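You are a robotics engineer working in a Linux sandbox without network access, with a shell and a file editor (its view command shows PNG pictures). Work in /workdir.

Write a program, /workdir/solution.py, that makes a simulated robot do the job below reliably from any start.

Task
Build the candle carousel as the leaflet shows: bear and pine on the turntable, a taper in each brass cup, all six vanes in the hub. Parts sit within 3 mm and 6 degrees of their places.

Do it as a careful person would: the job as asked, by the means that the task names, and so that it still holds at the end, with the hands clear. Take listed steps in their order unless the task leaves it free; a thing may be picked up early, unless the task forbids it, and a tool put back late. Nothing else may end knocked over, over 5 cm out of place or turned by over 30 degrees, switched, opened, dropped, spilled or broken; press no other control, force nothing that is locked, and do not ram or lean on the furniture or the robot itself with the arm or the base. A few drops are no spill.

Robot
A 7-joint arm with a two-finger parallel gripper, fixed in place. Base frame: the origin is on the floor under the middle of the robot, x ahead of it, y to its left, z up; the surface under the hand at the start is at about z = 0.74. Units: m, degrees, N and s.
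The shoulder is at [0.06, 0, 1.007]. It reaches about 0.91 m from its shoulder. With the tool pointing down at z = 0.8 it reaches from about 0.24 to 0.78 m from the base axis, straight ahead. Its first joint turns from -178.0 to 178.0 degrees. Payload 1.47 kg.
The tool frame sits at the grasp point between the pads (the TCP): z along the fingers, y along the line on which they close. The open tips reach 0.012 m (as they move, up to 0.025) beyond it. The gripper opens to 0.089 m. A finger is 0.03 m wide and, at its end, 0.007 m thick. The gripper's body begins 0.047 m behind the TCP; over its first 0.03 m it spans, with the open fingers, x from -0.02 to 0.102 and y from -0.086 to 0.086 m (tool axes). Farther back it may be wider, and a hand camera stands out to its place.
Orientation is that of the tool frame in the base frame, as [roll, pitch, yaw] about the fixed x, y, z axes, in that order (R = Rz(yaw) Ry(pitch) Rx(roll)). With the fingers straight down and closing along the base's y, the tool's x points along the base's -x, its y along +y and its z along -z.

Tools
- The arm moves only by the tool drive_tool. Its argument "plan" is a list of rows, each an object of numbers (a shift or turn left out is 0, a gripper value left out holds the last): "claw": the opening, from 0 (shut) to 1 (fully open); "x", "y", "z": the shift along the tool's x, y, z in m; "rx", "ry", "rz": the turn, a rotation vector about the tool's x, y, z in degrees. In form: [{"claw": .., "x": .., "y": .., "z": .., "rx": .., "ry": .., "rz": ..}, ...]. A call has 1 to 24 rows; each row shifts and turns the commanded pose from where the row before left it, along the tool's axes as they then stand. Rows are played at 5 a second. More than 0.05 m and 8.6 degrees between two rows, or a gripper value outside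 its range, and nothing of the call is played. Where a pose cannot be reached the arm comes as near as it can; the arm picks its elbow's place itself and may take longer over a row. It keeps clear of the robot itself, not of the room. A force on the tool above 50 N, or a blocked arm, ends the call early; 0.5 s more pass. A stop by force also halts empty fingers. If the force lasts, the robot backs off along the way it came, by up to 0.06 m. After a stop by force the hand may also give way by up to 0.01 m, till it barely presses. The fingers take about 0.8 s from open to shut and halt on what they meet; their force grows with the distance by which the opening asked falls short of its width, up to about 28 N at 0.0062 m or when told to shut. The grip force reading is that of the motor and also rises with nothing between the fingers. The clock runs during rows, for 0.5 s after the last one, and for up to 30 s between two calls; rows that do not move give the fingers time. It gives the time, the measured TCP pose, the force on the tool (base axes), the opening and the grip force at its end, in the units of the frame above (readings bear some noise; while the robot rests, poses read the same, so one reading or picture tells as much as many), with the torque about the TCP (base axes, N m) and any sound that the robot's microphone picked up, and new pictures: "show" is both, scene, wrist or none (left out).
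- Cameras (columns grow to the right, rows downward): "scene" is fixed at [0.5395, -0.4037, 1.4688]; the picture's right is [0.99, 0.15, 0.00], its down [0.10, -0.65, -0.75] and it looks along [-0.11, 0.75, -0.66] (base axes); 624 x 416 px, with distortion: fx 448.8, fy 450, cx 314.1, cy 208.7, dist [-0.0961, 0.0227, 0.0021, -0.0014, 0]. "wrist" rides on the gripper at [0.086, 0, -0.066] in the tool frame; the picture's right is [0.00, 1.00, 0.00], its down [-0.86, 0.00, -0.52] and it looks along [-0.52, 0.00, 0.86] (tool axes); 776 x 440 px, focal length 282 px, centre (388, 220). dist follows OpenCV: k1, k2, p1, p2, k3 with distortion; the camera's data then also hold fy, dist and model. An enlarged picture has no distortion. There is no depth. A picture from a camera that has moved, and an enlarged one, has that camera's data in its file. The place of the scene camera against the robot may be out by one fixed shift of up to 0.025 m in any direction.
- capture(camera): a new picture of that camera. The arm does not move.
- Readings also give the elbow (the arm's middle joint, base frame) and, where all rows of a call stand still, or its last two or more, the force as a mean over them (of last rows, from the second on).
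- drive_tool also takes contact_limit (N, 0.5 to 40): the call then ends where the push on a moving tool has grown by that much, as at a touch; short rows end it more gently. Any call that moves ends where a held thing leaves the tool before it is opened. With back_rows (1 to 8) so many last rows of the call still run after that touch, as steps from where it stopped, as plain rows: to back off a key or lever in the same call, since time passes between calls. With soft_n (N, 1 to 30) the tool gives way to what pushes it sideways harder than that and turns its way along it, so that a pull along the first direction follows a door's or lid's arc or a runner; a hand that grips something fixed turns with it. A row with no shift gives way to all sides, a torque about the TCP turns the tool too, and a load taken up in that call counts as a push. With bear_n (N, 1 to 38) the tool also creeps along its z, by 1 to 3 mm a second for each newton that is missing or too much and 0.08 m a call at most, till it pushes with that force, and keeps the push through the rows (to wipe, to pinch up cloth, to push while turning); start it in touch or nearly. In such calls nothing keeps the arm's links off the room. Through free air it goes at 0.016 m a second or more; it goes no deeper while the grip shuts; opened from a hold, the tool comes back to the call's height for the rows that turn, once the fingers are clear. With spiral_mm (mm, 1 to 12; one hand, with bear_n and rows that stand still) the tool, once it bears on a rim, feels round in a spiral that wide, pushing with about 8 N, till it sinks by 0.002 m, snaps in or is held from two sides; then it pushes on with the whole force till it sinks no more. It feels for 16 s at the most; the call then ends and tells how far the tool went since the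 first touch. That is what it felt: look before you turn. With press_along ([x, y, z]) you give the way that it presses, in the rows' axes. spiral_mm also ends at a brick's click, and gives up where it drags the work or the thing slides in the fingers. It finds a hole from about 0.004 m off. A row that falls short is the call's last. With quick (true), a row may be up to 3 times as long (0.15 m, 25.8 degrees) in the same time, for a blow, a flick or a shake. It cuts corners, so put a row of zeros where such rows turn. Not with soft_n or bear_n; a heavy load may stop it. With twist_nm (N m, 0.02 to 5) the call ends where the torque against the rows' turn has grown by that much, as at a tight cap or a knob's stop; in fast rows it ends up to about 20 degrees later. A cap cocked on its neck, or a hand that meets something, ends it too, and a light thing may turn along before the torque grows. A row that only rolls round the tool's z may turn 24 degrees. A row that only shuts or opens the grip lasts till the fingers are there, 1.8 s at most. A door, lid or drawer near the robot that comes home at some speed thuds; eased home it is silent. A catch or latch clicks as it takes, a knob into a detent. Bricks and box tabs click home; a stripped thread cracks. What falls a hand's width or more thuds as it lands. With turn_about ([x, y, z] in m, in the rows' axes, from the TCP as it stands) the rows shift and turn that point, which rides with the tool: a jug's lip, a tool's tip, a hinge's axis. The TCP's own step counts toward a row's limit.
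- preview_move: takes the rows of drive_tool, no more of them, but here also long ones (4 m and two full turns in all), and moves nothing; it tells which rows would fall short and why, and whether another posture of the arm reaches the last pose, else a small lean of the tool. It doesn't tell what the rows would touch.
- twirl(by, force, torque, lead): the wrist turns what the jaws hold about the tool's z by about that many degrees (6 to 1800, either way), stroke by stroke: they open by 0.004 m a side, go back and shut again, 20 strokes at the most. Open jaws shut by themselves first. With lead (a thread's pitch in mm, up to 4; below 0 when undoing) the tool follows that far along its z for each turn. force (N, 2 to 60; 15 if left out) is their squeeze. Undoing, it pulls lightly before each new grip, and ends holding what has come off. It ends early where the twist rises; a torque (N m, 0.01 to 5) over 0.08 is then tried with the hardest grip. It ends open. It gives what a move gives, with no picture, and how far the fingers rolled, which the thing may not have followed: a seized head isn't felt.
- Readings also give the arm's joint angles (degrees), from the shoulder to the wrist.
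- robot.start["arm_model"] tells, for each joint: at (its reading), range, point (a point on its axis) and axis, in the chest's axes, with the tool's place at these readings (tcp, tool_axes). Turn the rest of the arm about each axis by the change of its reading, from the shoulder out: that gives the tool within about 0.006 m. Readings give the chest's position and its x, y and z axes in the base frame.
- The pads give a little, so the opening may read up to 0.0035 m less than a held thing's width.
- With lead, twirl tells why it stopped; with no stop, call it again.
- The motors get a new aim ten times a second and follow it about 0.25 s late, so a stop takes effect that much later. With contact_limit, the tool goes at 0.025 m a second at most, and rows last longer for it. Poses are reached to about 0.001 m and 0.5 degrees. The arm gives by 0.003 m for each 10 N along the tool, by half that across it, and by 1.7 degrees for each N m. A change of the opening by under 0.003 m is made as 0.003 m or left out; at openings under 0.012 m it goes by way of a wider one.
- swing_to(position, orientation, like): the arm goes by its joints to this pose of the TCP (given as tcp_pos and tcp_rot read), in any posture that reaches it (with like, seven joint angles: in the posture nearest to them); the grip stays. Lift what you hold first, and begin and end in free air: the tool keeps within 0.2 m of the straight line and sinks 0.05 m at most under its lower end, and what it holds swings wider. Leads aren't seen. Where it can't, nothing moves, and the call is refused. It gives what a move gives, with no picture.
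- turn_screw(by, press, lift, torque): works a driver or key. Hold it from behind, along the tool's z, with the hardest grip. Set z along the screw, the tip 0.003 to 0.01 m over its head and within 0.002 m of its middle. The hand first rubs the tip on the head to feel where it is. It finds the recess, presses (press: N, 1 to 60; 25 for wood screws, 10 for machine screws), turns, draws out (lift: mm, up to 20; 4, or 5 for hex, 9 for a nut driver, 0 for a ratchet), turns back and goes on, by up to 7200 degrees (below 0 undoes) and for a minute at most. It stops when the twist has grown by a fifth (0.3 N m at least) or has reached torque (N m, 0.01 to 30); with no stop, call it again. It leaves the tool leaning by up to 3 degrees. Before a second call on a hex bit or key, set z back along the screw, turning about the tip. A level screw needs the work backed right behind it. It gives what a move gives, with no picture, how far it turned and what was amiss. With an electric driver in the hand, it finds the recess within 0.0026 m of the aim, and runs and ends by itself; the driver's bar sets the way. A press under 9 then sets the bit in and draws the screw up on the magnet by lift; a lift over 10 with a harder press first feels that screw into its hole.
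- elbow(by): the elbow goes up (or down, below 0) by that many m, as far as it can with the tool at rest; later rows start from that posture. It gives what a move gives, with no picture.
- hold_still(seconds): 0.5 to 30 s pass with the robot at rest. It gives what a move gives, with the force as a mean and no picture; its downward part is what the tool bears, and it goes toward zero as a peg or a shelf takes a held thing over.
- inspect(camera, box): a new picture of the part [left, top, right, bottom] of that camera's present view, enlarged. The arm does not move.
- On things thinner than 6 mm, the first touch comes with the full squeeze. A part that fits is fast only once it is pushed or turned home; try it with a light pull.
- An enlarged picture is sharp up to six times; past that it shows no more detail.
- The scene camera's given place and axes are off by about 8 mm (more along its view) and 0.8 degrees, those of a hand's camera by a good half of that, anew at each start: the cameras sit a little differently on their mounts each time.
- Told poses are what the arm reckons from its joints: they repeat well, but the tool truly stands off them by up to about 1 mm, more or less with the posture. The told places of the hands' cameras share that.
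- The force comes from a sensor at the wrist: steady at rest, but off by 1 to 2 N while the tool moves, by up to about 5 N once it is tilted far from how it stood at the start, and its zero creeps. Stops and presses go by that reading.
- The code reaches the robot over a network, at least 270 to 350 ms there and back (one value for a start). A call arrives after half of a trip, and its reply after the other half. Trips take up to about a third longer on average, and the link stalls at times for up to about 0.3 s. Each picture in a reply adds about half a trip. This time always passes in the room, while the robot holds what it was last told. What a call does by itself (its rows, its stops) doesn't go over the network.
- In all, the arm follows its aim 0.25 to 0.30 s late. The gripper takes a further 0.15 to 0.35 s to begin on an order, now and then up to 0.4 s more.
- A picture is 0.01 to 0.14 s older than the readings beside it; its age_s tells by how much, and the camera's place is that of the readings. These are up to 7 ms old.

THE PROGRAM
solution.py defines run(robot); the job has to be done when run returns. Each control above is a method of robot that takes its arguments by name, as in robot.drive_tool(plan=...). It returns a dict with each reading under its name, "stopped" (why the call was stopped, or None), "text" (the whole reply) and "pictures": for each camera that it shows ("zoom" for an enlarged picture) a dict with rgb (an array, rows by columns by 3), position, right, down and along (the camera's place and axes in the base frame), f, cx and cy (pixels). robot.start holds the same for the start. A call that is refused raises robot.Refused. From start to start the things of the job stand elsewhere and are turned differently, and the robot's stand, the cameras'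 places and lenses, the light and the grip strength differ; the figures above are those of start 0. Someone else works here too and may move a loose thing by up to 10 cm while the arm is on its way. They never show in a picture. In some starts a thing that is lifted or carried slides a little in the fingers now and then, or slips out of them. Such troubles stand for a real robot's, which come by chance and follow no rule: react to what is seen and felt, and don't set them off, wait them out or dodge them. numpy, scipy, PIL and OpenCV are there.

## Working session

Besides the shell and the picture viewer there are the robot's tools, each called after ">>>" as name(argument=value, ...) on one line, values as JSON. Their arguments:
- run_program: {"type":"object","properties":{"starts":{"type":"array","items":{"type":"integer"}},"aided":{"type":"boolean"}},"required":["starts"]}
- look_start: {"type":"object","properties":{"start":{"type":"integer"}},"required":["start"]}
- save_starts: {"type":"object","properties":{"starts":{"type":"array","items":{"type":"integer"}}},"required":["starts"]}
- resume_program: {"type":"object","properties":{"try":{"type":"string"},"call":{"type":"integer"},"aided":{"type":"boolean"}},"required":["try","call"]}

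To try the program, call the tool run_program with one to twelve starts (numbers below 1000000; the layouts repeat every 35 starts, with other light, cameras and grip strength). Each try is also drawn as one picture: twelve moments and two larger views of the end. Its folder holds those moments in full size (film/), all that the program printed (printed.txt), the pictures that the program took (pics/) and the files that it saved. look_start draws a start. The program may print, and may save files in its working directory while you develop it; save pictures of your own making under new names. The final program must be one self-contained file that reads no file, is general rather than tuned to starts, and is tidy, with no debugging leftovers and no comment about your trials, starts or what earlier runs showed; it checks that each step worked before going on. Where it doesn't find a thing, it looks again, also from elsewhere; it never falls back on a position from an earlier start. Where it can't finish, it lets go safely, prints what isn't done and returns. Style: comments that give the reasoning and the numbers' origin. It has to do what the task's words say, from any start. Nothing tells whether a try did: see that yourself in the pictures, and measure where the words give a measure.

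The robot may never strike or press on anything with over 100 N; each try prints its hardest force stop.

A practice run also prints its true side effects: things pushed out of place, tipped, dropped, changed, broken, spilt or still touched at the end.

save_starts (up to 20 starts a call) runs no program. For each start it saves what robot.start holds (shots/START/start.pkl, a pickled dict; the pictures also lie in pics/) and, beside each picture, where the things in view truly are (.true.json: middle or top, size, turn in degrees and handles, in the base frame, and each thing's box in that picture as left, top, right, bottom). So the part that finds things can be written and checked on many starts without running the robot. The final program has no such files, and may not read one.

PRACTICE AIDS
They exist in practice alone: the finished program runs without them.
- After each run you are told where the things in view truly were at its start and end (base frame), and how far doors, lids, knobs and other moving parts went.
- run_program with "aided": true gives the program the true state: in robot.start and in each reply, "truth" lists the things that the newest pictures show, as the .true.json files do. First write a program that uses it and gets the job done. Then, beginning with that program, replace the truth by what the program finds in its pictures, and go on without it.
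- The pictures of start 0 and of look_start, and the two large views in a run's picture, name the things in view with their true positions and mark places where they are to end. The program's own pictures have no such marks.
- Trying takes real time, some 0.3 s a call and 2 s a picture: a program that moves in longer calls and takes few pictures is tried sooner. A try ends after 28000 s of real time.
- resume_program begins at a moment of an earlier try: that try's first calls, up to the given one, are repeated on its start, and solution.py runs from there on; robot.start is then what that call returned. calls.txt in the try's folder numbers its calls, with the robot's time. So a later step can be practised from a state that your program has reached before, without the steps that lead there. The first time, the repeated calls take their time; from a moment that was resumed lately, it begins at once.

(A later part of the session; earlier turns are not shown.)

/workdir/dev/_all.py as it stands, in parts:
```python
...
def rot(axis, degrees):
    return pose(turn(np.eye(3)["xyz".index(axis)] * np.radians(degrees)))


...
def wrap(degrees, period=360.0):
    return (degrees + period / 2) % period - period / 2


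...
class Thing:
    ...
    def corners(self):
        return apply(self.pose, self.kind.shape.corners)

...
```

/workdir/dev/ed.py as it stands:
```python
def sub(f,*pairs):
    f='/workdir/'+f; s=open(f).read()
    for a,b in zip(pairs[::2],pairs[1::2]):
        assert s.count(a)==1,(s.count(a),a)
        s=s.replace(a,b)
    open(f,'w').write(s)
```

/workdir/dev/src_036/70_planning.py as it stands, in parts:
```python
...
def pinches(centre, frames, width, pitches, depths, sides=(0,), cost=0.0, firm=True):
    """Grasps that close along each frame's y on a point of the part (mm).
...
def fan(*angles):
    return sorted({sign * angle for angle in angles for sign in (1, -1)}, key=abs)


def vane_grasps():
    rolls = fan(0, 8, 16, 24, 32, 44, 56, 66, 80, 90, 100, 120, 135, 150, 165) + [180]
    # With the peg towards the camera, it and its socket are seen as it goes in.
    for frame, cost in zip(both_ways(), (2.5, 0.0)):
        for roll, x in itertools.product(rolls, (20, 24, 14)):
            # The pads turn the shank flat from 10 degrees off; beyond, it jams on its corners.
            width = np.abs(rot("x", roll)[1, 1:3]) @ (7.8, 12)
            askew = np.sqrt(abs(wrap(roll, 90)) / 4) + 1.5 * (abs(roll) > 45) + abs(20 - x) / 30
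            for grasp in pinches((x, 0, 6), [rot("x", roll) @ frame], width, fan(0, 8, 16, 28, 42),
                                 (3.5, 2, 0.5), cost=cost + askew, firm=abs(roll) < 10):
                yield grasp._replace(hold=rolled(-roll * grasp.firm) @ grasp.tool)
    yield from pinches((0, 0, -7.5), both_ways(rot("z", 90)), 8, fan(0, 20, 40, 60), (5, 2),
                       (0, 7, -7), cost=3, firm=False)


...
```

```bash
cd /workdir; dev/py - <<'EOF'
from ed import sub
sub('src/70_planning.py','''        for roll, x in itertools.product(rolls, (20, 24, 14)):
            # The pads turn the shank flat from 10 degrees off; beyond, it jams on its corners.
            width = np.abs(rot("x", roll)[1, 1:3]) @ (7.8, 12)
            askew = np.sqrt(abs(wrap(roll, 90)) / 4) + 1.5 * (abs(roll) > 45) + abs(20 - x) / 30
            for grasp in pinches((x, 0, 6), [rot("x", roll) @ frame], width, fan(0, 8, 16, 28, 42),
                                 (3.5, 2, 0.5), cost=cost + askew, firm=abs(roll) < 10):
''','''        for roll, x, depth in itertools.product(rolls, (20, 24, 14), (3.5, 2, 0.5)):
            # The pads turn the shank flat from 10 degrees off; beyond, it jams on its corners.
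            across, along = np.abs(rot("x", roll)[1:3, 1:3])
            width, corner = across @ (7.8, 12), abs(along @ (3.9, -6))
            askew = np.sqrt(abs(wrap(roll, 90)) / 4) + 1.5 * (abs(roll) > 45) + abs(20 - x) / 30
            # A tip that stops short of its corner squeezes the shank out. Sight, told pose and dead
            # band may take 1 mm each off the depth, so it is to pass the corner by 4.5 mm.
            shallow = 0.08 * (3.5 - depth) + 0.8 * max(0, 4.5 - corner - depth)
            for grasp in pinches((x, 0, 6), [rot("x", roll) @ frame], width, fan(0, 8, 16, 28, 42),
                                 (depth,), cost=cost + askew + shallow, firm=abs(roll) < 10):
''')
EOF
dev/build.sh; awk 'length>110' src/*.py; OMP_NUM_THREADS=1 dev/py u7.py | awk '/^out/{n=0} n++<6'; dev/py u6.py; nproc; cat dev/sim.py | head -40
```

```text
2948 solution.py
[[ 0.6  0.6  0.5  0.8]
 [-0.8  0.6  0.2  0.4]
 [-0.2 -0.6  0.8  0.8]
 [ 0.   0.   0.   1. ]] (np.float64(24.7463721793835), np.float64(0.8242276077513226))
out 0 20
  5.9 roll 66 pitch 8 depth 3.5 x 20 camx -1.0 w14.1 cost 3.9 0.1 1.8 1.8 [  25.   67.    2.   57.   10.   25. -103.]
  6.0 roll 66 pitch 8 depth 2.0 x 20 camx -1.0 w14.1 cost 5.2 0.1 0.7 0.7 [  25.   67.    2.   58.   10.   25. -103.]
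  6.7 roll 66 pitch 8 depth 0.5 x 20 camx -1.0 w14.1 cost 6.5 0.1 0.1 0.1 [  25.   66.    2.   58.   10.   25. -103.]
  7.5 roll 80 pitch 16 depth 0.5 x 24 camx -1.0 w13.2 cost 4.4 0.2 2.9 2.9 [ 30.  64.  -6.  74.  -5.  -2. -80.]
  7.7 roll 66 pitch 0 depth 0.5 x 20 camx -1.0 w14.1 cost 6.5 0.1 1.1 1.1 [  23.   68.    3.   54.   24.   30. -118.]
out 0.01 18
  5.9 roll 66 pitch 8 depth 3.5 x 20 camx -1.0 w14.1 cost 3.9 0.1 1.8 1.8 [  25.   70.    1.   51.    9.   28. -102.]
  6.0 roll 66 pitch 8 depth 2.0 x 20 camx -1.0 w14.1 cost 5.2 0.1 0.7 0.7 [  25.   70.    1.   51.    9.   28. -102.]
  6.7 roll 66 pitch 8 depth 0.5 x 20 camx -1.0 w14.1 cost 6.5 0.1 0.1 0.1 [  25.   69.    1.   52.    9.   28. -102.]
  7.5 roll 80 pitch 16 depth 0.5 x 24 camx -1.0 w13.2 cost 4.4 0.2 2.9 2.9 [ 29.  66.  -5.  69.  -7.   0. -79.]
  7.7 roll 66 pitch 0 depth 0.5 x 20 camx -1.0 w14.1 cost 6.5 0.1 1.1 1.1 [  23.   72.    3.   47.   22.   33. -116.]
out 0.02 16
  6.1 roll 66 pitch 8 depth 3.5 x 20 camx -1.0 w14.1 cost 3.9 0.3 1.9 1.8 [  25.   75.    1.   42.    8.   32. -101.]
  6.1 roll 66 pitch 8 depth 2.0 x 20 camx -1.0 w14.1 cost 5.2 0.2 0.7 0.7 [  25.   74.    1.   43.    8.   32. -101.]
  6.8 roll 66 pitch 8 depth 0.5 x 20 camx -1.0 w14.1 cost 6.5 0.2 0.1 0.1 [  25.   74.    1.   44.    8.   32. -101.]
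  7.5 roll 80 pitch 16 depth 0.5 x 24 camx -1.0 w13.2 cost 4.4 0.2 2.9 2.9 [ 29.  68.  -4.  65.  -8.   2. -78.]
  8.3 roll 80 pitch 8 depth 0.5 x 24 camx -1.0 w13.2 cost 4.4 0.2 3.7 3.7 [  23.   68.    7.   64.   17.    3. -112.]
out 0.027 10
  7.5 roll 80 pitch 16 depth 0.5 x 24 camx -1.0 w13.2 cost 4.4 0.2 2.9 2.9 [ 28.  70.  -4.  61.  -9.   4. -78.]
  7.6 roll 66 pitch 8 depth 2.0 x 20 camx -1.0 w14.1 cost 5.2 1.4 1.0 0.7 [  25.   79.    1.   34.    8.   36. -101.]
  8.0 roll 66 pitch 8 depth 0.5 x 20 camx -1.0 w14.1 cost 6.5 1.1 0.3 0.1 [  25.   78.    1.   35.    8.   36. -101.]
  8.0 roll 66 pitch 8 depth 3.5 x 20 camx -1.0 w14.1 cost 3.9 1.8 2.2 1.8 [  25.   81.    1.   32.    8.   37. -100.]
  8.3 roll 80 pitch 8 depth 0.5 x 24 camx -1.0 w13.2 cost 4.4 0.2 3.7 3.7 [  24.   70.    6.   60.   18.    5. -112.]
out 0.04 4
  7.5 roll 80 pitch 16 depth 0.5 x 24 camx -1.0 w13.2 cost 4.4 0.2 2.9 2.9 [ 28.  74.  -3.  53.  -9.   8. -79.]
  8.3 roll 80 pitch 8 depth 0.5 x 24 camx -1.0 w13.2 cost 4.4 0.2 3.7 3.7 [  25.   74.    5.   52.   17.    9. -110.]
  10.0 roll 80 pitch 16 depth 0.5 x 24 camx 1.0 w13.2 cost 6.9 0.2 2.9 2.9 [ 28.  74.  -3.  53.  -9.   8. 101.]
  10.8 roll 80 pitch 8 depth 0.5 x 24 camx 1.0 w13.2 cost 6.9 0.2 3.7 3.7 [25. 74.  5. 53. 17.  9. 70.]
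(0, 0.5) 337 ['030:399 slip']
(0, 2) 113 []
(0, 3.5) 4 []
(8, 0.5) 214 ['022:206 shut', '023:225 shut', '035:462 slip']
(8, 2) 6 []
(16, 0.5) 3 []
(16, 2) 5 []
(16, 3.5) 17 []
(24, 0.5) 1 []
(24, 2) 1 []
(24, 3.5) 45 []
(32, 0.5) 4 ['030:410 shut']
(32, 3.5) 24 []
(44, 3.5) 6 ['022:201 vane does not sit in ']
(56, 0.5) 2 []
(66, 0.5) 4 ['027:290 shut', '027:290 shut', '030:395 shut']
(90, 0.5) 11 ['023:222 thing was in the way ']
(100, 0.5) 4 []
2
# offline kinematic simulator with truth-fed vision: sim.py [-v] [-t trouble] layouts...
from lib import *
import traceback, builtins, warnings; warnings.simplefilter('ignore')
K={k.name:k for k in KINDS}; KIND_OF={id(k.shape):k for k in KINDS}
SCENES=pickle.load(open('/workdir/dev/scenes.pkl','rb')); VERBOSE='-v' in sys.argv
def ps(T): return f"{(T[:3,3]*1e3).round(0).tolist()} {eul(T).round(0).tolist()}"
def say(*a):
    if VERBOSE: builtins.print(*a,flush=True)
class World:
    class Refused(Exception): pass
    def __init__(w,n,trouble):
        w.rng=np.random.default_rng(n); w.trouble=trouble; w.n=n; w.events=[]; w.calls=0; w.relays=0; w.pics=0; w.moves=0; w.slips=0; w.setbacks=0
        w.start=pickle.load(open(f'/workdir/shots/{n%35}/start.pkl','rb')); w.chain=Kinematics(w.start); w.range=np.radians(w.start['arm_model']['range'])
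        w.S=Scene(); w.S.things=[Thing(K[k],T) for k,T in SCENES[n%35][0]]; w.S.outline=SCENES[n%35][1]
        for k in (HOLDER,BLOCK,LEAFLET): k.count=len(w.S.all(k))
        w.q=np.radians(w.start['joint angles']); w.cmd=w.pose; w.width=.089; w.load=None; w.space=None; w.qmin=0
        w.start['pictures']['wrist']=w.inspect(box=[0,0,776,440])['pictures']['zoom']
    @property
    def pose(w): return w.chain.forward(w.q[None])[0][0]
    def event(w,s):
        if not w.events or w.events[-1].split('@')[0]!=s: w.events.append(f'{s}@{w.calls}'); say('  !!',s,w.calls); len(w.events)==1 and w.dump()
    def dump(w):
        def flat(S,load): return [(t.kind.name,t.pose,t.parent is not None and t is not load) for t in S.things+[load]*bool(load)]
        pickle.dump(dict(true=flat(w.S,w.load),known=flat(w.B.scene,w.B.arm.load),q=w.q,width=w.width,load=bool(w.load),outline=w.S.outline),open(f'/workdir/dev/dump{w.n}.pkl','wb'))
        if '-x' in sys.argv: raise KeyboardInterrupt
    def reply(w,stopped=None):
        T=w.pose; w.calls+=1
        if w.calls>2500: raise KeyboardInterrupt
        return {'tcp_pos':T[:3,3],'tcp_rot':eul(T),'joint angles':np.degrees(w.q),'width':w.width,'stopped':stopped}
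    def ik(w,T,q):
        q=q.copy()
        for i in range(40):
            F,p,a=w.chain.forward(q[None]); m=np.r_[T[:3,3]-F[0,:3,3],.2*turn_vector(T[:3,:3]@F[0,:3,:3].T)]
            if np.linalg.norm(m)<1e-5: break
            J=np.c_[np.cross(a[0],F[0,:3,3]-p[0]),.2*a[0]].T; d=J.T@np.linalg.solve(J@J.T+1e-5*np.eye(6),m)
            q=np.clip(q+d/max(1,abs(d).max()/.3),*w.range.T)
        return q
    def check(w,qs,how):
        w.space=w.space or Space(w.S); sp=w.space; w.qmin=min(w.qmin,np.degrees(qs[:,1].min()))
        for T,links in zip(w.chain.forward(qs)[0],w.chain.link_spheres(qs)):
```

```bash
cd /workdir; cp -r src dev/src_037; (OMP_NUM_THREADS=1 timeout 500 dev/py sim.py 10 30 > /tmp/s1.txt 2>&1 &) ; OMP_NUM_THREADS=1 timeout 500 dev/py sim.py 25 12 > /tmp/s2.txt 2>&1; sleep 20; cat /tmp/s1.txt /tmp/s2.txt; md5sum solution.py
```

```text
10 OK calls571 pics189 relays4 mv0 sl0 sb0 q2:-30 325s
25 OK calls590 pics189 relays4 mv0 sl0 sb0 q2:-49 330s
1e0e0b86ccad42a0d35241514869946b  solution.py
```

```bash
cd /workdir; cat /tmp/s1.txt /tmp/s2.txt; pgrep -af sim.py; md5sum solution.py; cat src/*.py | md5sum; diff -r src dev/src_037 && echo same037; diff -r src dev/src_036; ls runs | tail -3
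```

```text
10 OK calls571 pics189 relays4 mv0 sl0 sb0 q2:-30 325s
25 OK calls590 pics189 relays4 mv0 sl0 sb0 q2:-49 330s
1e0e0b86ccad42a0d35241514869946b  solution.py
1e0e0b86ccad42a0d35241514869946b  -
same037
diff -r src/70_planning.py dev/src_036/70_planning.py
49c49
<         for roll, x, depth in itertools.product(rolls, (20, 24, 14), (3.5, 2, 0.5)):
---
>         for roll, x in itertools.product(rolls, (20, 24, 14)):
51,52c51
<             across, along = np.abs(rot("x", roll)[1:3, 1:3])
<             width, corner = across @ (7.8, 12), abs(along @ (3.9, -6))
---
>             width = np.abs(rot("x", roll)[1, 1:3]) @ (7.8, 12)
54,56d52
<             # A tip that stops short of its corner squeezes the shank out. Sight, told pose and dead
<             # band may take 1 mm each off the depth, so it is to pass the corner by 4.5 mm.
<             shallow = 0.08 * (3.5 - depth) + 0.8 * max(0, 4.5 - corner - depth)
58c54
<                                  (depth,), cost=cost + askew + shallow, firm=abs(roll) < 10):
---
>                                  (3.5, 2, 0.5), cost=cost + askew, firm=abs(roll) < 10):
036_start507
036_start508
036_start510
```

>>> run_program(starts=[511,513,535,515,520,570,537,530,605,518,524,526], aided=false)

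```text
start 511: the program ran to its end; ended at 1106 s after 529 calls; force stops 0; side effects: none; picture: runs/037_start511/film.png
truly, at the start (base frame, m): carousel base middle [0.335, 0.348, 0.779], turned -44.0 degrees; carousel turntable middle [-0.009, 0.578, 0.815], turned 21.0 degrees; fretwork bear middle [0.202, 0.673, 0.762], turned -140.0 degrees; fretwork pine middle [0.156, 0.77, 0.774], turned 10.0 degrees; beeswax taper middle [0.589, 0.013, 0.788], turned -42.0 degrees; beeswax taper middle [0.626, 0.054, 0.788], turned -42.0 degrees; beeswax taper middle [0.663, 0.094, 0.788], turned -42.0 degrees; vane hub middle [0.728, 0.252, 0.749], turned 6.0 degrees; carousel vane middle [0.115, 0.473, 0.763], turned 131.0 degrees; carousel vane middle [0.299, 0.597, 0.747], turned -63.0 degrees; carousel vane middle [0.212, 0.559, 0.763], turned 131.0 degrees; carousel vane middle [0.511, 0.103, 0.747], turned 152.0 degrees; carousel vane middle [0.588, 0.335, 0.747], turned -19.0 degrees; carousel vane middle [0.535, -0.018, 0.747], turned -51.0 degrees; vane holder middle [0.19, 0.486, 0.752], turned 131.0 degrees; vane holder middle [0.463, 0.208, 0.752], turned -45.0 degrees
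truly, at the end (base frame, m): carousel base middle [0.335, 0.348, 0.779], turned -44.0 degrees; carousel turntable middle [0.335, 0.347, 0.843], turned -37.0 degrees; fretwork bear middle [0.306, 0.375, 0.796], turned 53.0 degrees; fretwork pine middle [0.367, 0.324, 0.808], turned -127.0 degrees; beeswax taper middle [0.362, 0.258, 0.807], turned 154.0 degrees; beeswax taper middle [0.244, 0.37, 0.807], turned -26.0 degrees; beeswax taper middle [0.4, 0.415, 0.807], turned 36.0 degrees; vane hub middle [0.336, 0.347, 0.912], turned 143.0 degrees; carousel vane middle [0.392, 0.304, 0.921], turned -37.0 degrees; carousel vane middle [0.401, 0.375, 0.921], turned 23.0 degrees; carousel vane middle [0.27, 0.32, 0.921], turned -157.0 degrees; carousel vane middle [0.327, 0.277, 0.921], turned -97.0 degrees; carousel vane middle [0.279, 0.39, 0.921], turned 143.0 degrees; carousel vane middle [0.345, 0.418, 0.921], turned 83.0 degrees; vane holder middle [0.463, 0.208, 0.752], turned -45.0 degrees; carousel leaflet middle [0.605, 0.562, 0.873], turned -44.0 degrees
The carousel is built.

start 513: the program ran to its end; ended at 1500 s after 691 calls; force stops 0; side effects: none; picture: runs/037_start513/film.png
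truly, at the start (base frame, m): carousel base middle [0.431, 0.291, 0.779], turned -139.0 degrees; carousel turntable middle [0.066, 0.639, 0.815], turned -106.0 degrees; fretwork bear middle [0.229, 0.676, 0.762], turned 103.0 degrees; fretwork pine middle [0.335, 0.637, 0.774], turned 8.0 degrees; beeswax taper middle [0.652, -0.033, 0.788], turned -44.0 degrees; beeswax taper middle [0.691, 0.006, 0.788], turned -44.0 degrees; beeswax taper middle [0.729, 0.046, 0.788], turned -44.0 degrees; vane hub middle [0.794, -0.055, 0.749], turned 82.0 degrees; carousel vane middle [0.229, 0.371, 0.75], turned -82.0 degrees; carousel vane middle [0.154, 0.496, 0.747], turned -163.0 degrees; carousel vane middle [0.412, 0.554, 0.747], turned -79.0 degrees; carousel vane middle [0.539, 0.1, 0.757], turned 76.0 degrees; carousel vane middle [0.627, 0.342, 0.747], turned -49.0 degrees; carousel vane middle [0.525, 0.471, 0.747], turned -41.0 degrees; vane holder middle [0.314, 0.428, 0.752], turned 135.0 degrees; vane holder middle [0.569, 0.178, 0.752], turned -45.0 degrees
truly, at the end (base frame, m): carousel base middle [0.43, 0.291, 0.779], turned -139.0 degrees; carousel turntable middle [0.431, 0.29, 0.843], turned 128.0 degrees; fretwork bear middle [0.452, 0.257, 0.796], turned -142.0 degrees; fretwork pine middle [0.407, 0.321, 0.808], turned -142.0 degrees; beeswax taper middle [0.461, 0.379, 0.807], turned 3.0 degrees; beeswax taper middle [0.339, 0.273, 0.807], turned 177.0 degrees; beeswax taper middle [0.492, 0.22, 0.807], turned -63.0 degrees; vane hub middle [0.431, 0.29, 0.912], turned 124.0 degrees; carousel vane middle [0.502, 0.296, 0.921], turned 4.0 degrees; carousel vane middle [0.4, 0.226, 0.921], turned -116.0 degrees; carousel vane middle [0.472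, 0.232, 0.921], turned -56.0 degrees; carousel vane middle [0.391, 0.349, 0.921], turned 124.0 degrees; carousel vane middle [0.36, 0.285, 0.921], turned -176.0 degrees; carousel vane middle [0.462, 0.354, 0.921], turned 64.0 degrees; vane holder middle [0.314, 0.428, 0.752], turned 135.0 degrees; vane holder middle [0.569, 0.178, 0.752], turned -45.0 degrees
Setback: the fingers did not shut on the vane.
Setback: the vane slipped out of the fingers.
The carousel is built.

start 535: the program ran to its end; ended at 1845 s after 781 calls; force stops 0; side effects: none; picture: runs/037_start535/film.png
truly, at the start (base frame, m): carousel base middle [0.411, 0.338, 0.779], turned -43.0 degrees; carousel turntable middle [0.118, 0.583, 0.815], turned -45.0 degrees; fretwork bear middle [0.321, 0.682, 0.762], turned 164.0 degrees; fretwork pine middle [0.211, 0.632, 0.774], turned -113.0 degrees; beeswax taper middle [0.698, -0.016, 0.788], turned -44.0 degrees; beeswax taper middle [0.736, 0.023, 0.788], turned -44.0 degrees; beeswax taper middle [0.775, 0.063, 0.788], turned -44.0 degrees; vane hub middle [0.714, 0.165, 0.749], turned -178.0 degrees; carousel vane middle [0.182, 0.436, 0.763], turned 143.0 degrees; carousel vane middle [0.221, 0.488, 0.763], turned 143.0 degrees; carousel vane middle [0.501, 0.54, 0.747], turned -17.0 degrees; carousel vane middle [0.588, 0.421, 0.747], turned 128.0 degrees; carousel vane middle [0.585, 0.119, 0.747], turned 10.0 degrees; carousel vane middle [0.812, 0.343, 0.747], turned -55.0 degrees; vane holder middle [0.534, 0.208, 0.752], turned -45.0 degrees; vane holder middle [0.253, 0.464, 0.752], turned 143.0 degrees
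truly, at the end (base frame, m): carousel base middle [0.411, 0.338, 0.779], turned -43.0 degrees; carousel turntable middle [0.41, 0.339, 0.843], turned 134.0 degrees; fretwork bear middle [0.435, 0.308, 0.796], turned -136.0 degrees; fretwork pine middle [0.214, 0.765, 0.75], turned 150.0 degrees; beeswax taper middle [0.698, -0.016, 0.788], turned -44.0 degrees; beeswax taper middle [0.736, 0.023, 0.788], turned -44.0 degrees; beeswax taper middle [0.775, 0.063, 0.788], turned -44.0 degrees; vane hub middle [0.714, 0.165, 0.749], turned -178.0 degrees; carousel vane middle [0.182, 0.436, 0.763], turned 143.0 degrees; carousel vane middle [0.221, 0.488, 0.763], turned 143.0 degrees; carousel vane middle [0.501, 0.54, 0.747], turned -17.0 degrees; carousel vane middle [0.588, 0.421, 0.747], turned 128.0 degrees; carousel vane middle [0.585, 0.119, 0.747], turned 10.0 degrees; carousel vane middle [0.812, 0.343, 0.747], turned -55.0 degrees; vane holder middle [0.253, 0.464, 0.752], turned 143.0 degrees
Setback: the pine slipped out of the fingers.
Setback: the pine cannot be pushed that way.
Setback: a pine is no longer where it was.
Setback: the pine is not where it was.
Setback: the pine is not where it was.
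Setback: the pine is not where it was.
Setback: the pine is not where it was.
Setback: the pine is not where it was.
Setback: the pine is not where it was.
Setback: the pine is not where it was.
Setback: the pine is not where it was.
Setback: the pine is not where it was.
Setback: the pine is not where it was.
Setback: the pine is not where it was.
Setback: the pine is not where it was.
Setback: the pine is not where it was.
Not built in: pine, taper, hub, vane.

start 515: the program ran to its end; ended at 1479 s after 665 calls; force stops 0; side effects: none; picture: runs/037_start515/film.png
truly, at the start (base frame, m): carousel base middle [0.376, 0.309, 0.779], turned -45.0 degrees; carousel turntable middle [0.072, 0.719, 0.815], turned -62.0 degrees; fretwork bear middle [0.407, 0.502, 0.762], turned -114.0 degrees; fretwork pine middle [0.171, 0.607, 0.774], turned 157.0 degrees; beeswax taper middle [0.642, 0.084, 0.788], turned -60.0 degrees; beeswax taper middle [0.689, 0.111, 0.788], turned -60.0 degrees; beeswax taper middle [0.737, 0.138, 0.788], turned -60.0 degrees; vane hub middle [0.569, -0.046, 0.749], turned -159.0 degrees; carousel vane middle [0.155, 0.413, 0.747], turned -151.0 degrees; carousel vane middle [0.288, 0.556, 0.747], turned 46.0 degrees; carousel vane middle [0.059, 0.507, 0.747], turned -136.0 degrees; carousel vane middle [0.439, 0.071, 0.763], turned -45.0 degrees; carousel vane middle [0.609, 0.221, 0.747], turned -33.0 degrees; carousel vane middle [0.505, 0.132, 0.751], turned -175.0 degrees; vane holder middle [0.457, 0.145, 0.752], turned -45.0 degrees; vane holder middle [0.208, 0.393, 0.752], turned 135.0 degrees
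truly, at the end (base frame, m): carousel base middle [0.376, 0.309, 0.779], turned -45.0 degrees; carousel turntable middle [0.375, 0.309, 0.843], turned 136.0 degrees; fretwork bear middle [0.401, 0.279, 0.796], turned -138.0 degrees; fretwork pine middle [0.347, 0.336, 0.808], turned 48.0 degrees; beeswax taper middle [0.443, 0.374, 0.807], turned 104.0 degrees; beeswax taper middle [0.285, 0.333, 0.807], turned 15.0 degrees; beeswax taper middle [0.4, 0.218, 0.807], turned -104.0 degrees; vane hub middle [0.375, 0.309, 0.912], turned -164.0 degrees; carousel vane middle [0.324, 0.358, 0.921], turned 136.0 degrees; carousel vane middle [0.427, 0.26, 0.921], turned -44.0 degrees; carousel vane middle [0.443, 0.328, 0.921], turned 16.0 degrees; carousel vane middle [0.392, 0.378, 0.921], turned 76.0 degrees; carousel vane middle [0.358, 0.24, 0.921], turned -104.0 degrees; carousel vane middle [0.307, 0.289, 0.921], turned -164.0 degrees; vane holder middle [0.209, 0.391, 0.752], turned 134.0 degrees; carousel leaflet middle [0.574, 0.576, 0.873], turned -48.0 degrees
Setback: the fingers did not shut on the bear.
The carousel is built.

start 520: the program ran to its end; ended at 1254 s after 579 calls; force stops 0; side effects: none; picture: runs/037_start520/film.png
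truly, at the start (base frame, m): carousel base middle [0.393, 0.039, 0.779], turned -87.0 degrees; carousel turntable middle [0.339, 0.476, 0.815], turned -114.0 degrees; fretwork bear middle [0.5, 0.563, 0.762], turned 109.0 degrees; fretwork pine middle [0.515, 0.427, 0.774], turned 72.0 degrees; beeswax taper middle [0.404, -0.389, 0.788], turned -89.0 degrees; beeswax taper middle [0.459, -0.388, 0.788], turned -89.0 degrees; beeswax taper middle [0.514, -0.387, 0.788], turned -89.0 degrees; vane hub middle [0.564, -0.303, 0.749], turned 161.0 degrees; carousel vane middle [0.553, 0.235, 0.747], turned -156.0 degrees; carousel vane middle [0.353, 0.273, 0.763], turned 101.0 degrees; carousel vane middle [0.63, 0.339, 0.747], turned 165.0 degrees; carousel vane middle [0.575, -0.17, 0.747], turned -125.0 degrees; carousel vane middle [0.306, -0.22, 0.753], turned 120.0 degrees; carousel vane middle [0.565, -0.028, 0.747], turned 87.0 degrees; vane holder middle [0.371, -0.159, 0.752], turned -99.0 degrees; candle block middle [0.459, -0.388, 0.751], turned 1.0 degrees
truly, at the end (base frame, m): carousel base middle [0.393, 0.039, 0.779], turned -87.0 degrees; carousel turntable middle [0.393, 0.038, 0.843], turned -87.0 degrees; fretwork bear middle [0.392, -0.001, 0.796], turned -177.0 degrees; fretwork pine middle [0.392, 0.078, 0.808], turned -176.0 degrees; beeswax taper middle [0.343, 0.118, 0.807], turned -26.0 degrees; beeswax taper middle [0.351, -0.045, 0.807], turned -58.0 degrees; beeswax taper middle [0.487, 0.043, 0.807], turned -163.0 degrees; vane hub middle [0.393, 0.038, 0.912], turned -81.0 degrees; carousel vane middle [0.449, 0.082, 0.921], turned 39.0 degrees; carousel vane middle [0.404, -0.032, 0.921], turned -81.0 degrees; carousel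 vane middle [0.327, 0.064, 0.921], turned 159.0 degrees; carousel vane middle [0.382, 0.108, 0.921], turned 99.0 degrees; carousel vane middle [0.338, -0.006, 0.921], turned -141.0 degrees; carousel vane middle [0.459, 0.013, 0.921], turned -21.0 degrees; vane holder middle [0.371, -0.159, 0.752], turned -99.0 degrees; candle block middle [0.459, -0.388, 0.751], turned 1.0 degrees
The carousel is built.

start 570: the program ran to its end; ended at 2475 s after 1079 calls; force stops 0; side effects: none; picture: runs/037_start570/film.png
truly, at the start (base frame, m): carousel base middle [0.41, 0.339, 0.779], turned -43.0 degrees; carousel turntable middle [0.118, 0.583, 0.815], turned -45.0 degrees; fretwork bear middle [0.32, 0.682, 0.762], turned 164.0 degrees; fretwork pine middle [0.21, 0.632, 0.774], turned -113.0 degrees; beeswax taper middle [0.698, -0.016, 0.788], turned -44.0 degrees; beeswax taper middle [0.736, 0.024, 0.788], turned -44.0 degrees; beeswax taper middle [0.775, 0.063, 0.788], turned -44.0 degrees; vane hub middle [0.714, 0.166, 0.749], turned -178.0 degrees; carousel vane middle [0.182, 0.436, 0.763], turned 143.0 degrees; carousel vane middle [0.221, 0.488, 0.763], turned 143.0 degrees; carousel vane middle [0.5, 0.54, 0.747], turned -17.0 degrees; carousel vane middle [0.588, 0.422, 0.747], turned 128.0 degrees; carousel vane middle [0.585, 0.119, 0.747], turned 10.0 degrees; carousel vane middle [0.812, 0.343, 0.747], turned -55.0 degrees; vane holder middle [0.534, 0.208, 0.752], turned -45.0 degrees; vane holder middle [0.253, 0.465, 0.752], turned 143.0 degrees
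truly, at the end (base frame, m): carousel base middle [0.41, 0.339, 0.779], turned -43.0 degrees; carousel turntable middle [0.41, 0.338, 0.843], turned 134.0 degrees; fretwork bear middle [0.435, 0.308, 0.796], turned -137.0 degrees; fretwork pine middle [0.383, 0.367, 0.808], turned 45.0 degrees; beeswax taper middle [0.319, 0.359, 0.807], turned 4.0 degrees; beeswax taper middle [0.475, 0.408, 0.807], turned 64.0 degrees; beeswax taper middle [0.439, 0.249, 0.807], turned 180.0 degrees; vane hub middle [0.41, 0.338, 0.912], turned -105.0 degrees; carousel vane middle [0.461, 0.289, 0.921], turned -45.0 degrees; carousel vane middle [0.428, 0.407, 0.921], turned 75.0 degrees; carousel vane middle [0.392, 0.27, 0.921], turned -105.0 degrees; carousel vane middle [0.36, 0.389, 0.921], turned 135.0 degrees; carousel vane middle [0.342, 0.32, 0.921], turned -165.0 degrees; carousel vane middle [0.478, 0.357, 0.921], turned 15.0 degrees; vane holder middle [0.534, 0.208, 0.752], turned -45.0 degrees
Setback: the fingers did not shut on the vane.
Setback: the fingers did not shut on the vane.
Setback: the fingers did not shut on the vane.
Setback: the fingers did not shut on the vane.
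Setback: the fingers did not shut on the vane.
Setback: the fingers did not shut on the vane.
Setback: the fingers did not shut on the vane.
Setback: the fingers did not shut on the vane.
Setback: the fingers did not shut on the vane.
Setback: the fingers did not shut on the vane.
The carousel is built.

start 537: the program ran to its end; ended at 1381 s after 634 calls; force stops 0; side effects: none; picture: runs/037_start537/film.png
truly, at the start (base frame, m): carousel base middle [0.486, 0.338, 0.779], turned 135.0 degrees; carousel turntable middle [0.107, 0.535, 0.815], turned 130.0 degrees; fretwork bear middle [0.127, 0.684, 0.762], turned 166.0 degrees; fretwork pine middle [0.263, 0.673, 0.774], turned -74.0 degrees; beeswax taper middle [0.678, -0.109, 0.788], turned -40.0 degrees; beeswax taper middle [0.713, -0.067, 0.788], turned -40.0 degrees; beeswax taper middle [0.748, -0.024, 0.788], turned -40.0 degrees; vane hub middle [0.601, -0.025, 0.749], turned -42.0 degrees; carousel vane middle [0.259, 0.408, 0.763], turned 135.0 degrees; carousel vane middle [0.305, 0.454, 0.763], turned 135.0 degrees; carousel vane middle [0.313, 0.587, 0.747], turned -30.0 degrees; carousel vane middle [0.425, 0.098, 0.754], turned 90.0 degrees; carousel vane middle [0.642, 0.223, 0.747], turned 103.0 degrees; carousel vane middle [0.656, 0.061, 0.747], turned -35.0 degrees; vane holder middle [0.534, 0.138, 0.752], turned -45.0 degrees
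truly, at the end (base frame, m): carousel base middle [0.438, 0.3, 0.779], turned 134.0 degrees; carousel turntable middle [0.439, 0.3, 0.843], turned 128.0 degrees; fretwork bear middle [0.46, 0.267, 0.796], turned -143.0 degrees; fretwork pine middle [0.414, 0.331, 0.808], turned 38.0 degrees; beeswax taper middle [0.372, 0.234, 0.807], turned 5.0 degrees; beeswax taper middle [0.415, 0.392, 0.807], turned -178.0 degrees; beeswax taper middle [0.529, 0.275, 0.807], turned 125.0 degrees; vane hub middle [0.439, 0.3, 0.912], turned -110.0 degrees; carousel vane middle [0.508, 0.312, 0.921], turned 10.0 degrees; carousel vane middle [0.414, 0.234, 0.921], turned -110.0 degrees; carousel vane middle [0.484, 0.246, 0.921], turned -50.0 degrees; carousel vane middle [0.464, 0.367, 0.921], turned 70.0 degrees; carousel vane middle [0.369, 0.289, 0.921], turned -170.0 degrees; carousel vane middle [0.393, 0.355, 0.921], turned 130.0 degrees; vane holder middle [0.332, 0.426, 0.752], turned 135.0 degrees; vane holder middle [0.534, 0.138, 0.752], turned -45.0 degrees
Setback: the base did not stand still while the camera was measured against it.
The carousel is built.

start 530: the program ran to its end; ended at 1261 s after 589 calls; force stops 0; side effects: none; picture: runs/037_start530/film.png
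truly, at the start (base frame, m): carousel base middle [0.513, 0.307, 0.779], turned -46.0 degrees; carousel turntable middle [0.127, 0.559, 0.815], turned -40.0 degrees; fretwork bear middle [0.287, 0.623, 0.762], turned -38.0 degrees; fretwork pine middle [0.277, 0.538, 0.774], turned 92.0 degrees; beeswax taper middle [0.781, -0.024, 0.788], turned -45.0 degrees; beeswax taper middle [0.82, 0.014, 0.788], turned -45.0 degrees; vane hub middle [0.923, -0.015, 0.749], turned -125.0 degrees; carousel vane middle [0.248, 0.418, 0.747], turned -154.0 degrees; carousel vane middle [0.479, 0.515, 0.747], turned 45.0 degrees; carousel vane middle [0.421, 0.561, 0.747], turned 49.0 degrees; carousel vane middle [0.638, 0.013, 0.747], turned -62.0 degrees; carousel vane middle [0.628, 0.13, 0.763], turned -43.0 degrees; carousel vane middle [0.765, 0.144, 0.747], turned -32.0 degrees; vane holder middle [0.599, 0.157, 0.752], turned -43.0 degrees; vane holder middle [0.35, 0.393, 0.752], turned 135.0 degrees
truly, at the end (base frame, m): carousel base middle [0.513, 0.307, 0.779], turned -46.0 degrees; carousel turntable middle [0.513, 0.306, 0.843], turned 124.0 degrees; fretwork bear middle [0.532, 0.271, 0.796], turned -145.0 degrees; fretwork pine middle [0.491, 0.339, 0.808], turned 36.0 degrees; beeswax taper middle [0.423, 0.332, 0.807], turned -88.0 degrees; beeswax taper middle [0.58, 0.372, 0.807], turned -29.0 degrees; beeswax taper middle [0.536, 0.216, 0.807], turned 147.0 degrees; vane hub middle [0.513, 0.306, 0.912], turned 2.0 degrees; carousel vane middle [0.584, 0.31, 0.921], turned 2.0 degrees; carousel vane middle [0.442, 0.303, 0.921], turned -178.0 degrees; carousel vane middle [0.546, 0.369, 0.921], turned 62.0 degrees; carousel vane middle [0.551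, 0.247, 0.921], turned -58.0 degrees; carousel vane middle [0.48, 0.243, 0.921], turned -118.0 degrees; carousel vane middle [0.475, 0.366, 0.921], turned 122.0 degrees; vane holder middle [0.35, 0.393, 0.752], turned 135.0 degrees; vane holder middle [0.598, 0.157, 0.752], turned -43.0 degrees
The carousel is built.

start 605: the program ran to its end; ended at 1704 s after 784 calls; force stops 0; side effects: none; picture: runs/037_start605/film.png
truly, at the start (base frame, m): carousel base middle [0.41, 0.339, 0.779], turned -43.0 degrees; carousel turntable middle [0.118, 0.583, 0.815], turned -45.0 degrees; fretwork bear middle [0.32, 0.682, 0.762], turned 164.0 degrees; fretwork pine middle [0.21, 0.632, 0.774], turned -113.0 degrees; beeswax taper middle [0.698, -0.016, 0.788], turned -44.0 degrees; beeswax taper middle [0.736, 0.024, 0.788], turned -44.0 degrees; beeswax taper middle [0.775, 0.063, 0.788], turned -44.0 degrees; vane hub middle [0.714, 0.166, 0.749], turned -178.0 degrees; carousel vane middle [0.182, 0.436, 0.763], turned 143.0 degrees; carousel vane middle [0.221, 0.488, 0.763], turned 143.0 degrees; carousel vane middle [0.5, 0.54, 0.747], turned -17.0 degrees; carousel vane middle [0.588, 0.422, 0.747], turned 128.0 degrees; carousel vane middle [0.585, 0.119, 0.747], turned 10.0 degrees; carousel vane middle [0.812, 0.343, 0.747], turned -55.0 degrees; vane holder middle [0.534, 0.208, 0.752], turned -45.0 degrees; vane holder middle [0.253, 0.465, 0.752], turned 143.0 degrees
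truly, at the end (base frame, m): carousel base middle [0.41, 0.339, 0.779], turned -43.0 degrees; carousel turntable middle [0.41, 0.339, 0.843], turned -45.0 degrees; fretwork bear middle [0.435, 0.308, 0.796], turned -136.0 degrees; fretwork pine middle [0.383, 0.367, 0.808], turned 46.0 degrees; beeswax taper middle [0.439, 0.249, 0.807], turned -155.0 degrees; beeswax taper middle [0.475, 0.407, 0.807], turned 32.0 degrees; beeswax taper middle [0.319, 0.359, 0.807], turned -148.0 degrees; vane hub middle [0.41, 0.339, 0.912], turned -110.0 degrees; carousel vane middle [0.48, 0.35, 0.921], turned 10.0 degrees; carousel vane middle [0.455, 0.284, 0.921], turned -51.0 degrees; carousel vane middle [0.34, 0.327, 0.921], turned -170.0 degrees; carousel vane middle [0.386, 0.272, 0.921], turned -110.0 degrees; carousel vane middle [0.365, 0.393, 0.921], turned 129.0 degrees; carousel vane middle [0.435, 0.405, 0.921], turned 70.0 degrees; vane holder middle [0.253, 0.464, 0.752], turned 143.0 degrees; vane holder middle [0.534, 0.208, 0.752], turned -45.0 degrees
Setback: the fingers did not shut on the vane.
Setback: the fingers did not shut on the vane.
Setback: the fingers did not shut on the vane.
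Setback: a vane is no longer where it was.
Setback: the vane does not sit in the fingers as it should.
The carousel is built.

start 518: the program ran to its end; ended at 1342 s after 630 calls; force stops 0; side effects: none; picture: runs/037_start518/film.png
truly, at the start (base frame, m): carousel base middle [0.309, 0.305, 0.779], turned -49.0 degrees; carousel turntable middle [0.009, 0.604, 0.815], turned -138.0 degrees; fretwork bear middle [0.279, 0.701, 0.762], turned 56.0 degrees; fretwork pine middle [0.173, 0.748, 0.774], turned -20.0 degrees; beeswax taper middle [0.531, -0.047, 0.788], turned -50.0 degrees; beeswax taper middle [0.573, -0.011, 0.788], turned -50.0 degrees; beeswax taper middle [0.615, 0.024, 0.788], turned -50.0 degrees; vane hub middle [0.737, 0.153, 0.749], turned -55.0 degrees; carousel vane middle [0.096, 0.415, 0.749], turned 38.0 degrees; carousel vane middle [0.222, 0.604, 0.747], turned -1.0 degrees; carousel vane middle [0.191, 0.502, 0.763], turned 135.0 degrees; carousel vane middle [0.446, 0.045, 0.747], turned 88.0 degrees; carousel vane middle [0.619, 0.162, 0.747], turned -116.0 degrees; carousel vane middle [0.348, 0.519, 0.747], turned 127.0 degrees; vane holder middle [0.173, 0.428, 0.752], turned 135.0 degrees; vane holder middle [0.428, 0.173, 0.752], turned -45.0 degrees
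truly, at the end (base frame, m): carousel base middle [0.309, 0.305, 0.779], turned -49.0 degrees; carousel turntable middle [0.309, 0.305, 0.843], turned -39.0 degrees; fretwork bear middle [0.337, 0.278, 0.796], turned -131.0 degrees; fretwork pine middle [0.279, 0.331, 0.808], turned -128.0 degrees; beeswax taper middle [0.326, 0.213, 0.807], turned -9.0 degrees; beeswax taper middle [0.381, 0.366, 0.807], turned -103.0 degrees; beeswax taper middle [0.221, 0.337, 0.807], turned -9.0 degrees; vane hub middle [0.308, 0.305, 0.912], turned 78.0 degrees; carousel vane middle [0.323, 0.375, 0.921], turned 78.0 degrees; carousel vane middle [0.256, 0.353, 0.921], turned 138.0 degrees; carousel vane middle [0.361, 0.258, 0.921], turned -42.0 degrees; carousel vane middle [0.293, 0.236, 0.921], turned -102.0 degrees; carousel vane middle [0.241, 0.284, 0.921], turned -162.0 degrees; carousel vane middle [0.376, 0.327, 0.921], turned 18.0 degrees; vane holder middle [0.428, 0.173, 0.752], turned -45.0 degrees; carousel leaflet middle [0.597, 0.548, 0.873], turned -52.0 degrees
Setback: a turntable is no longer where it was.
The carousel is built.

start 524: the program ran to its end; ended at 1101 s after 537 calls; force stops 0; side effects: none; picture: runs/037_start524/film.png
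truly, at the start (base frame, m): carousel base middle [0.3, 0.281, 0.779], turned 48.0 degrees; carousel turntable middle [0.057, 0.566, 0.815], turned 138.0 degrees; fretwork bear middle [-0.02, 0.646, 0.762], turned -3.0 degrees; fretwork pine middle [0.329, 0.609, 0.774], turned -3.0 degrees; beeswax taper middle [0.549, -0.066, 0.788], turned -52.0 degrees; beeswax taper middle [0.592, -0.032, 0.788], turned -52.0 degrees; beeswax taper middle [0.635, 0.002, 0.788], turned -52.0 degrees; vane hub middle [0.593, 0.36, 0.749], turned 137.0 degrees; carousel vane middle [0.193, 0.638, 0.747], turned 70.0 degrees; carousel vane middle [0.172, 0.47, 0.763], turned 129.0 degrees; carousel vane middle [0.374, 0.504, 0.747], turned -101.0 degrees; carousel vane middle [0.478, 0.347, 0.747], turned 150.0 degrees; carousel vane middle [0.503, 0.115, 0.751], turned -141.0 degrees; carousel vane middle [0.667, 0.204, 0.747], turned 83.0 degrees; vane holder middle [0.197, 0.439, 0.752], turned 129.0 degrees; carousel leaflet middle [0.506, 0.652, 0.873], turned -47.0 degrees
truly, at the end (base frame, m): carousel base middle [0.3, 0.281, 0.779], turned 48.0 degrees; carousel turntable middle [0.3, 0.281, 0.843], turned 139.0 degrees; fretwork bear middle [0.273, 0.309, 0.796], turned 47.0 degrees; fretwork pine middle [0.33, 0.255, 0.808], turned -131.0 degrees; beeswax taper middle [0.28, 0.188, 0.807], turned -3.0 degrees; beeswax taper middle [0.231, 0.343, 0.807], turned -94.0 degrees; beeswax taper middle [0.391, 0.309, 0.807], turned 145.0 degrees; vane hub middle [0.3, 0.281, 0.912], turned -42.0 degrees; carousel vane middle [0.285, 0.212, 0.921], turned -102.0 degrees; carousel vane middle [0.315, 0.35, 0.921], turned 78.0 degrees; carousel vane middle [0.367,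 0.303, 0.921], turned 18.0 degrees; carousel vane middle [0.232, 0.259, 0.921], turned -162.0 degrees; carousel vane middle [0.248, 0.329, 0.921], turned 138.0 degrees; carousel vane middle [0.353, 0.233, 0.921], turned -42.0 degrees; vane holder middle [0.466, 0.153, 0.752], turned -16.0 degrees; candle block middle [0.592, -0.032, 0.751], turned 38.0 degrees
The carousel is built.

start 526: the program ran to its end; ended at 1406 s after 659 calls; force stops 0; side effects: none; picture: runs/037_start526/film.png
truly, at the start (base frame, m): carousel base middle [0.392, 0.321, 0.779], turned -41.0 degrees; carousel turntable middle [0.061, 0.612, 0.815], turned 46.0 degrees; fretwork bear middle [0.254, 0.652, 0.762], turned 26.0 degrees; fretwork pine middle [0.109, 0.723, 0.774], turned -123.0 degrees; beeswax taper middle [0.603, -0.023, 0.788], turned -59.0 degrees; beeswax taper middle [0.65, 0.005, 0.788], turned -59.0 degrees; beeswax taper middle [0.697, 0.034, 0.788], turned -59.0 degrees; vane hub middle [0.621, 0.343, 0.749], turned 137.0 degrees; carousel vane middle [0.132, 0.457, 0.747], turned 153.0 degrees; carousel vane middle [0.346, 0.573, 0.747], turned -35.0 degrees; carousel vane middle [0.277, 0.508, 0.763], turned 134.0 degrees; carousel vane middle [0.507, 0.086, 0.763], turned -53.0 degrees; carousel vane middle [0.559, 0.125, 0.763], turned -53.0 degrees; carousel vane middle [0.612, 0.163, 0.763], turned -53.0 degrees; vane holder middle [0.536, 0.156, 0.752], turned -53.0 degrees; candle block middle [0.65, 0.005, 0.751], turned 31.0 degrees
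truly, at the end (base frame, m): carousel base middle [0.392, 0.321, 0.779], turned -41.0 degrees; carousel turntable middle [0.392, 0.321, 0.843], turned 133.0 degrees; fretwork bear middle [0.416, 0.289, 0.796], turned -137.0 degrees; fretwork pine middle [0.365, 0.349, 0.808], turned 45.0 degrees; beeswax taper middle [0.299, 0.339, 0.807], turned 81.0 degrees; beeswax taper middle [0.421, 0.232, 0.807], turned 175.0 degrees; beeswax taper middle [0.453, 0.392, 0.807], turned 169.0 degrees; vane hub middle [0.392, 0.321, 0.912], turned 75.0 degrees; carousel vane middle [0.374, 0.252, 0.921], turned -105.0 degrees; carousel vane middle [0.46, 0.34, 0.921], turned 15.0 degrees; carousel vane middle [0.342, 0.37, 0.921], turned 135.0 degrees; carousel vane middle [0.41, 0.389, 0.921], turned 75.0 degrees; carousel vane middle [0.442, 0.271, 0.921], turned -45.0 degrees; carousel vane middle [0.324, 0.302, 0.921], turned -165.0 degrees; vane holder middle [0.258, 0.434, 0.752], turned 134.0 degrees; vane holder middle [0.535, 0.156, 0.752], turned -53.0 degrees
Setback: the vane is not where it was.
Setback: the vane slipped out of the fingers.
Setback: the vane slipped out of the fingers.
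The carousel is built.
```

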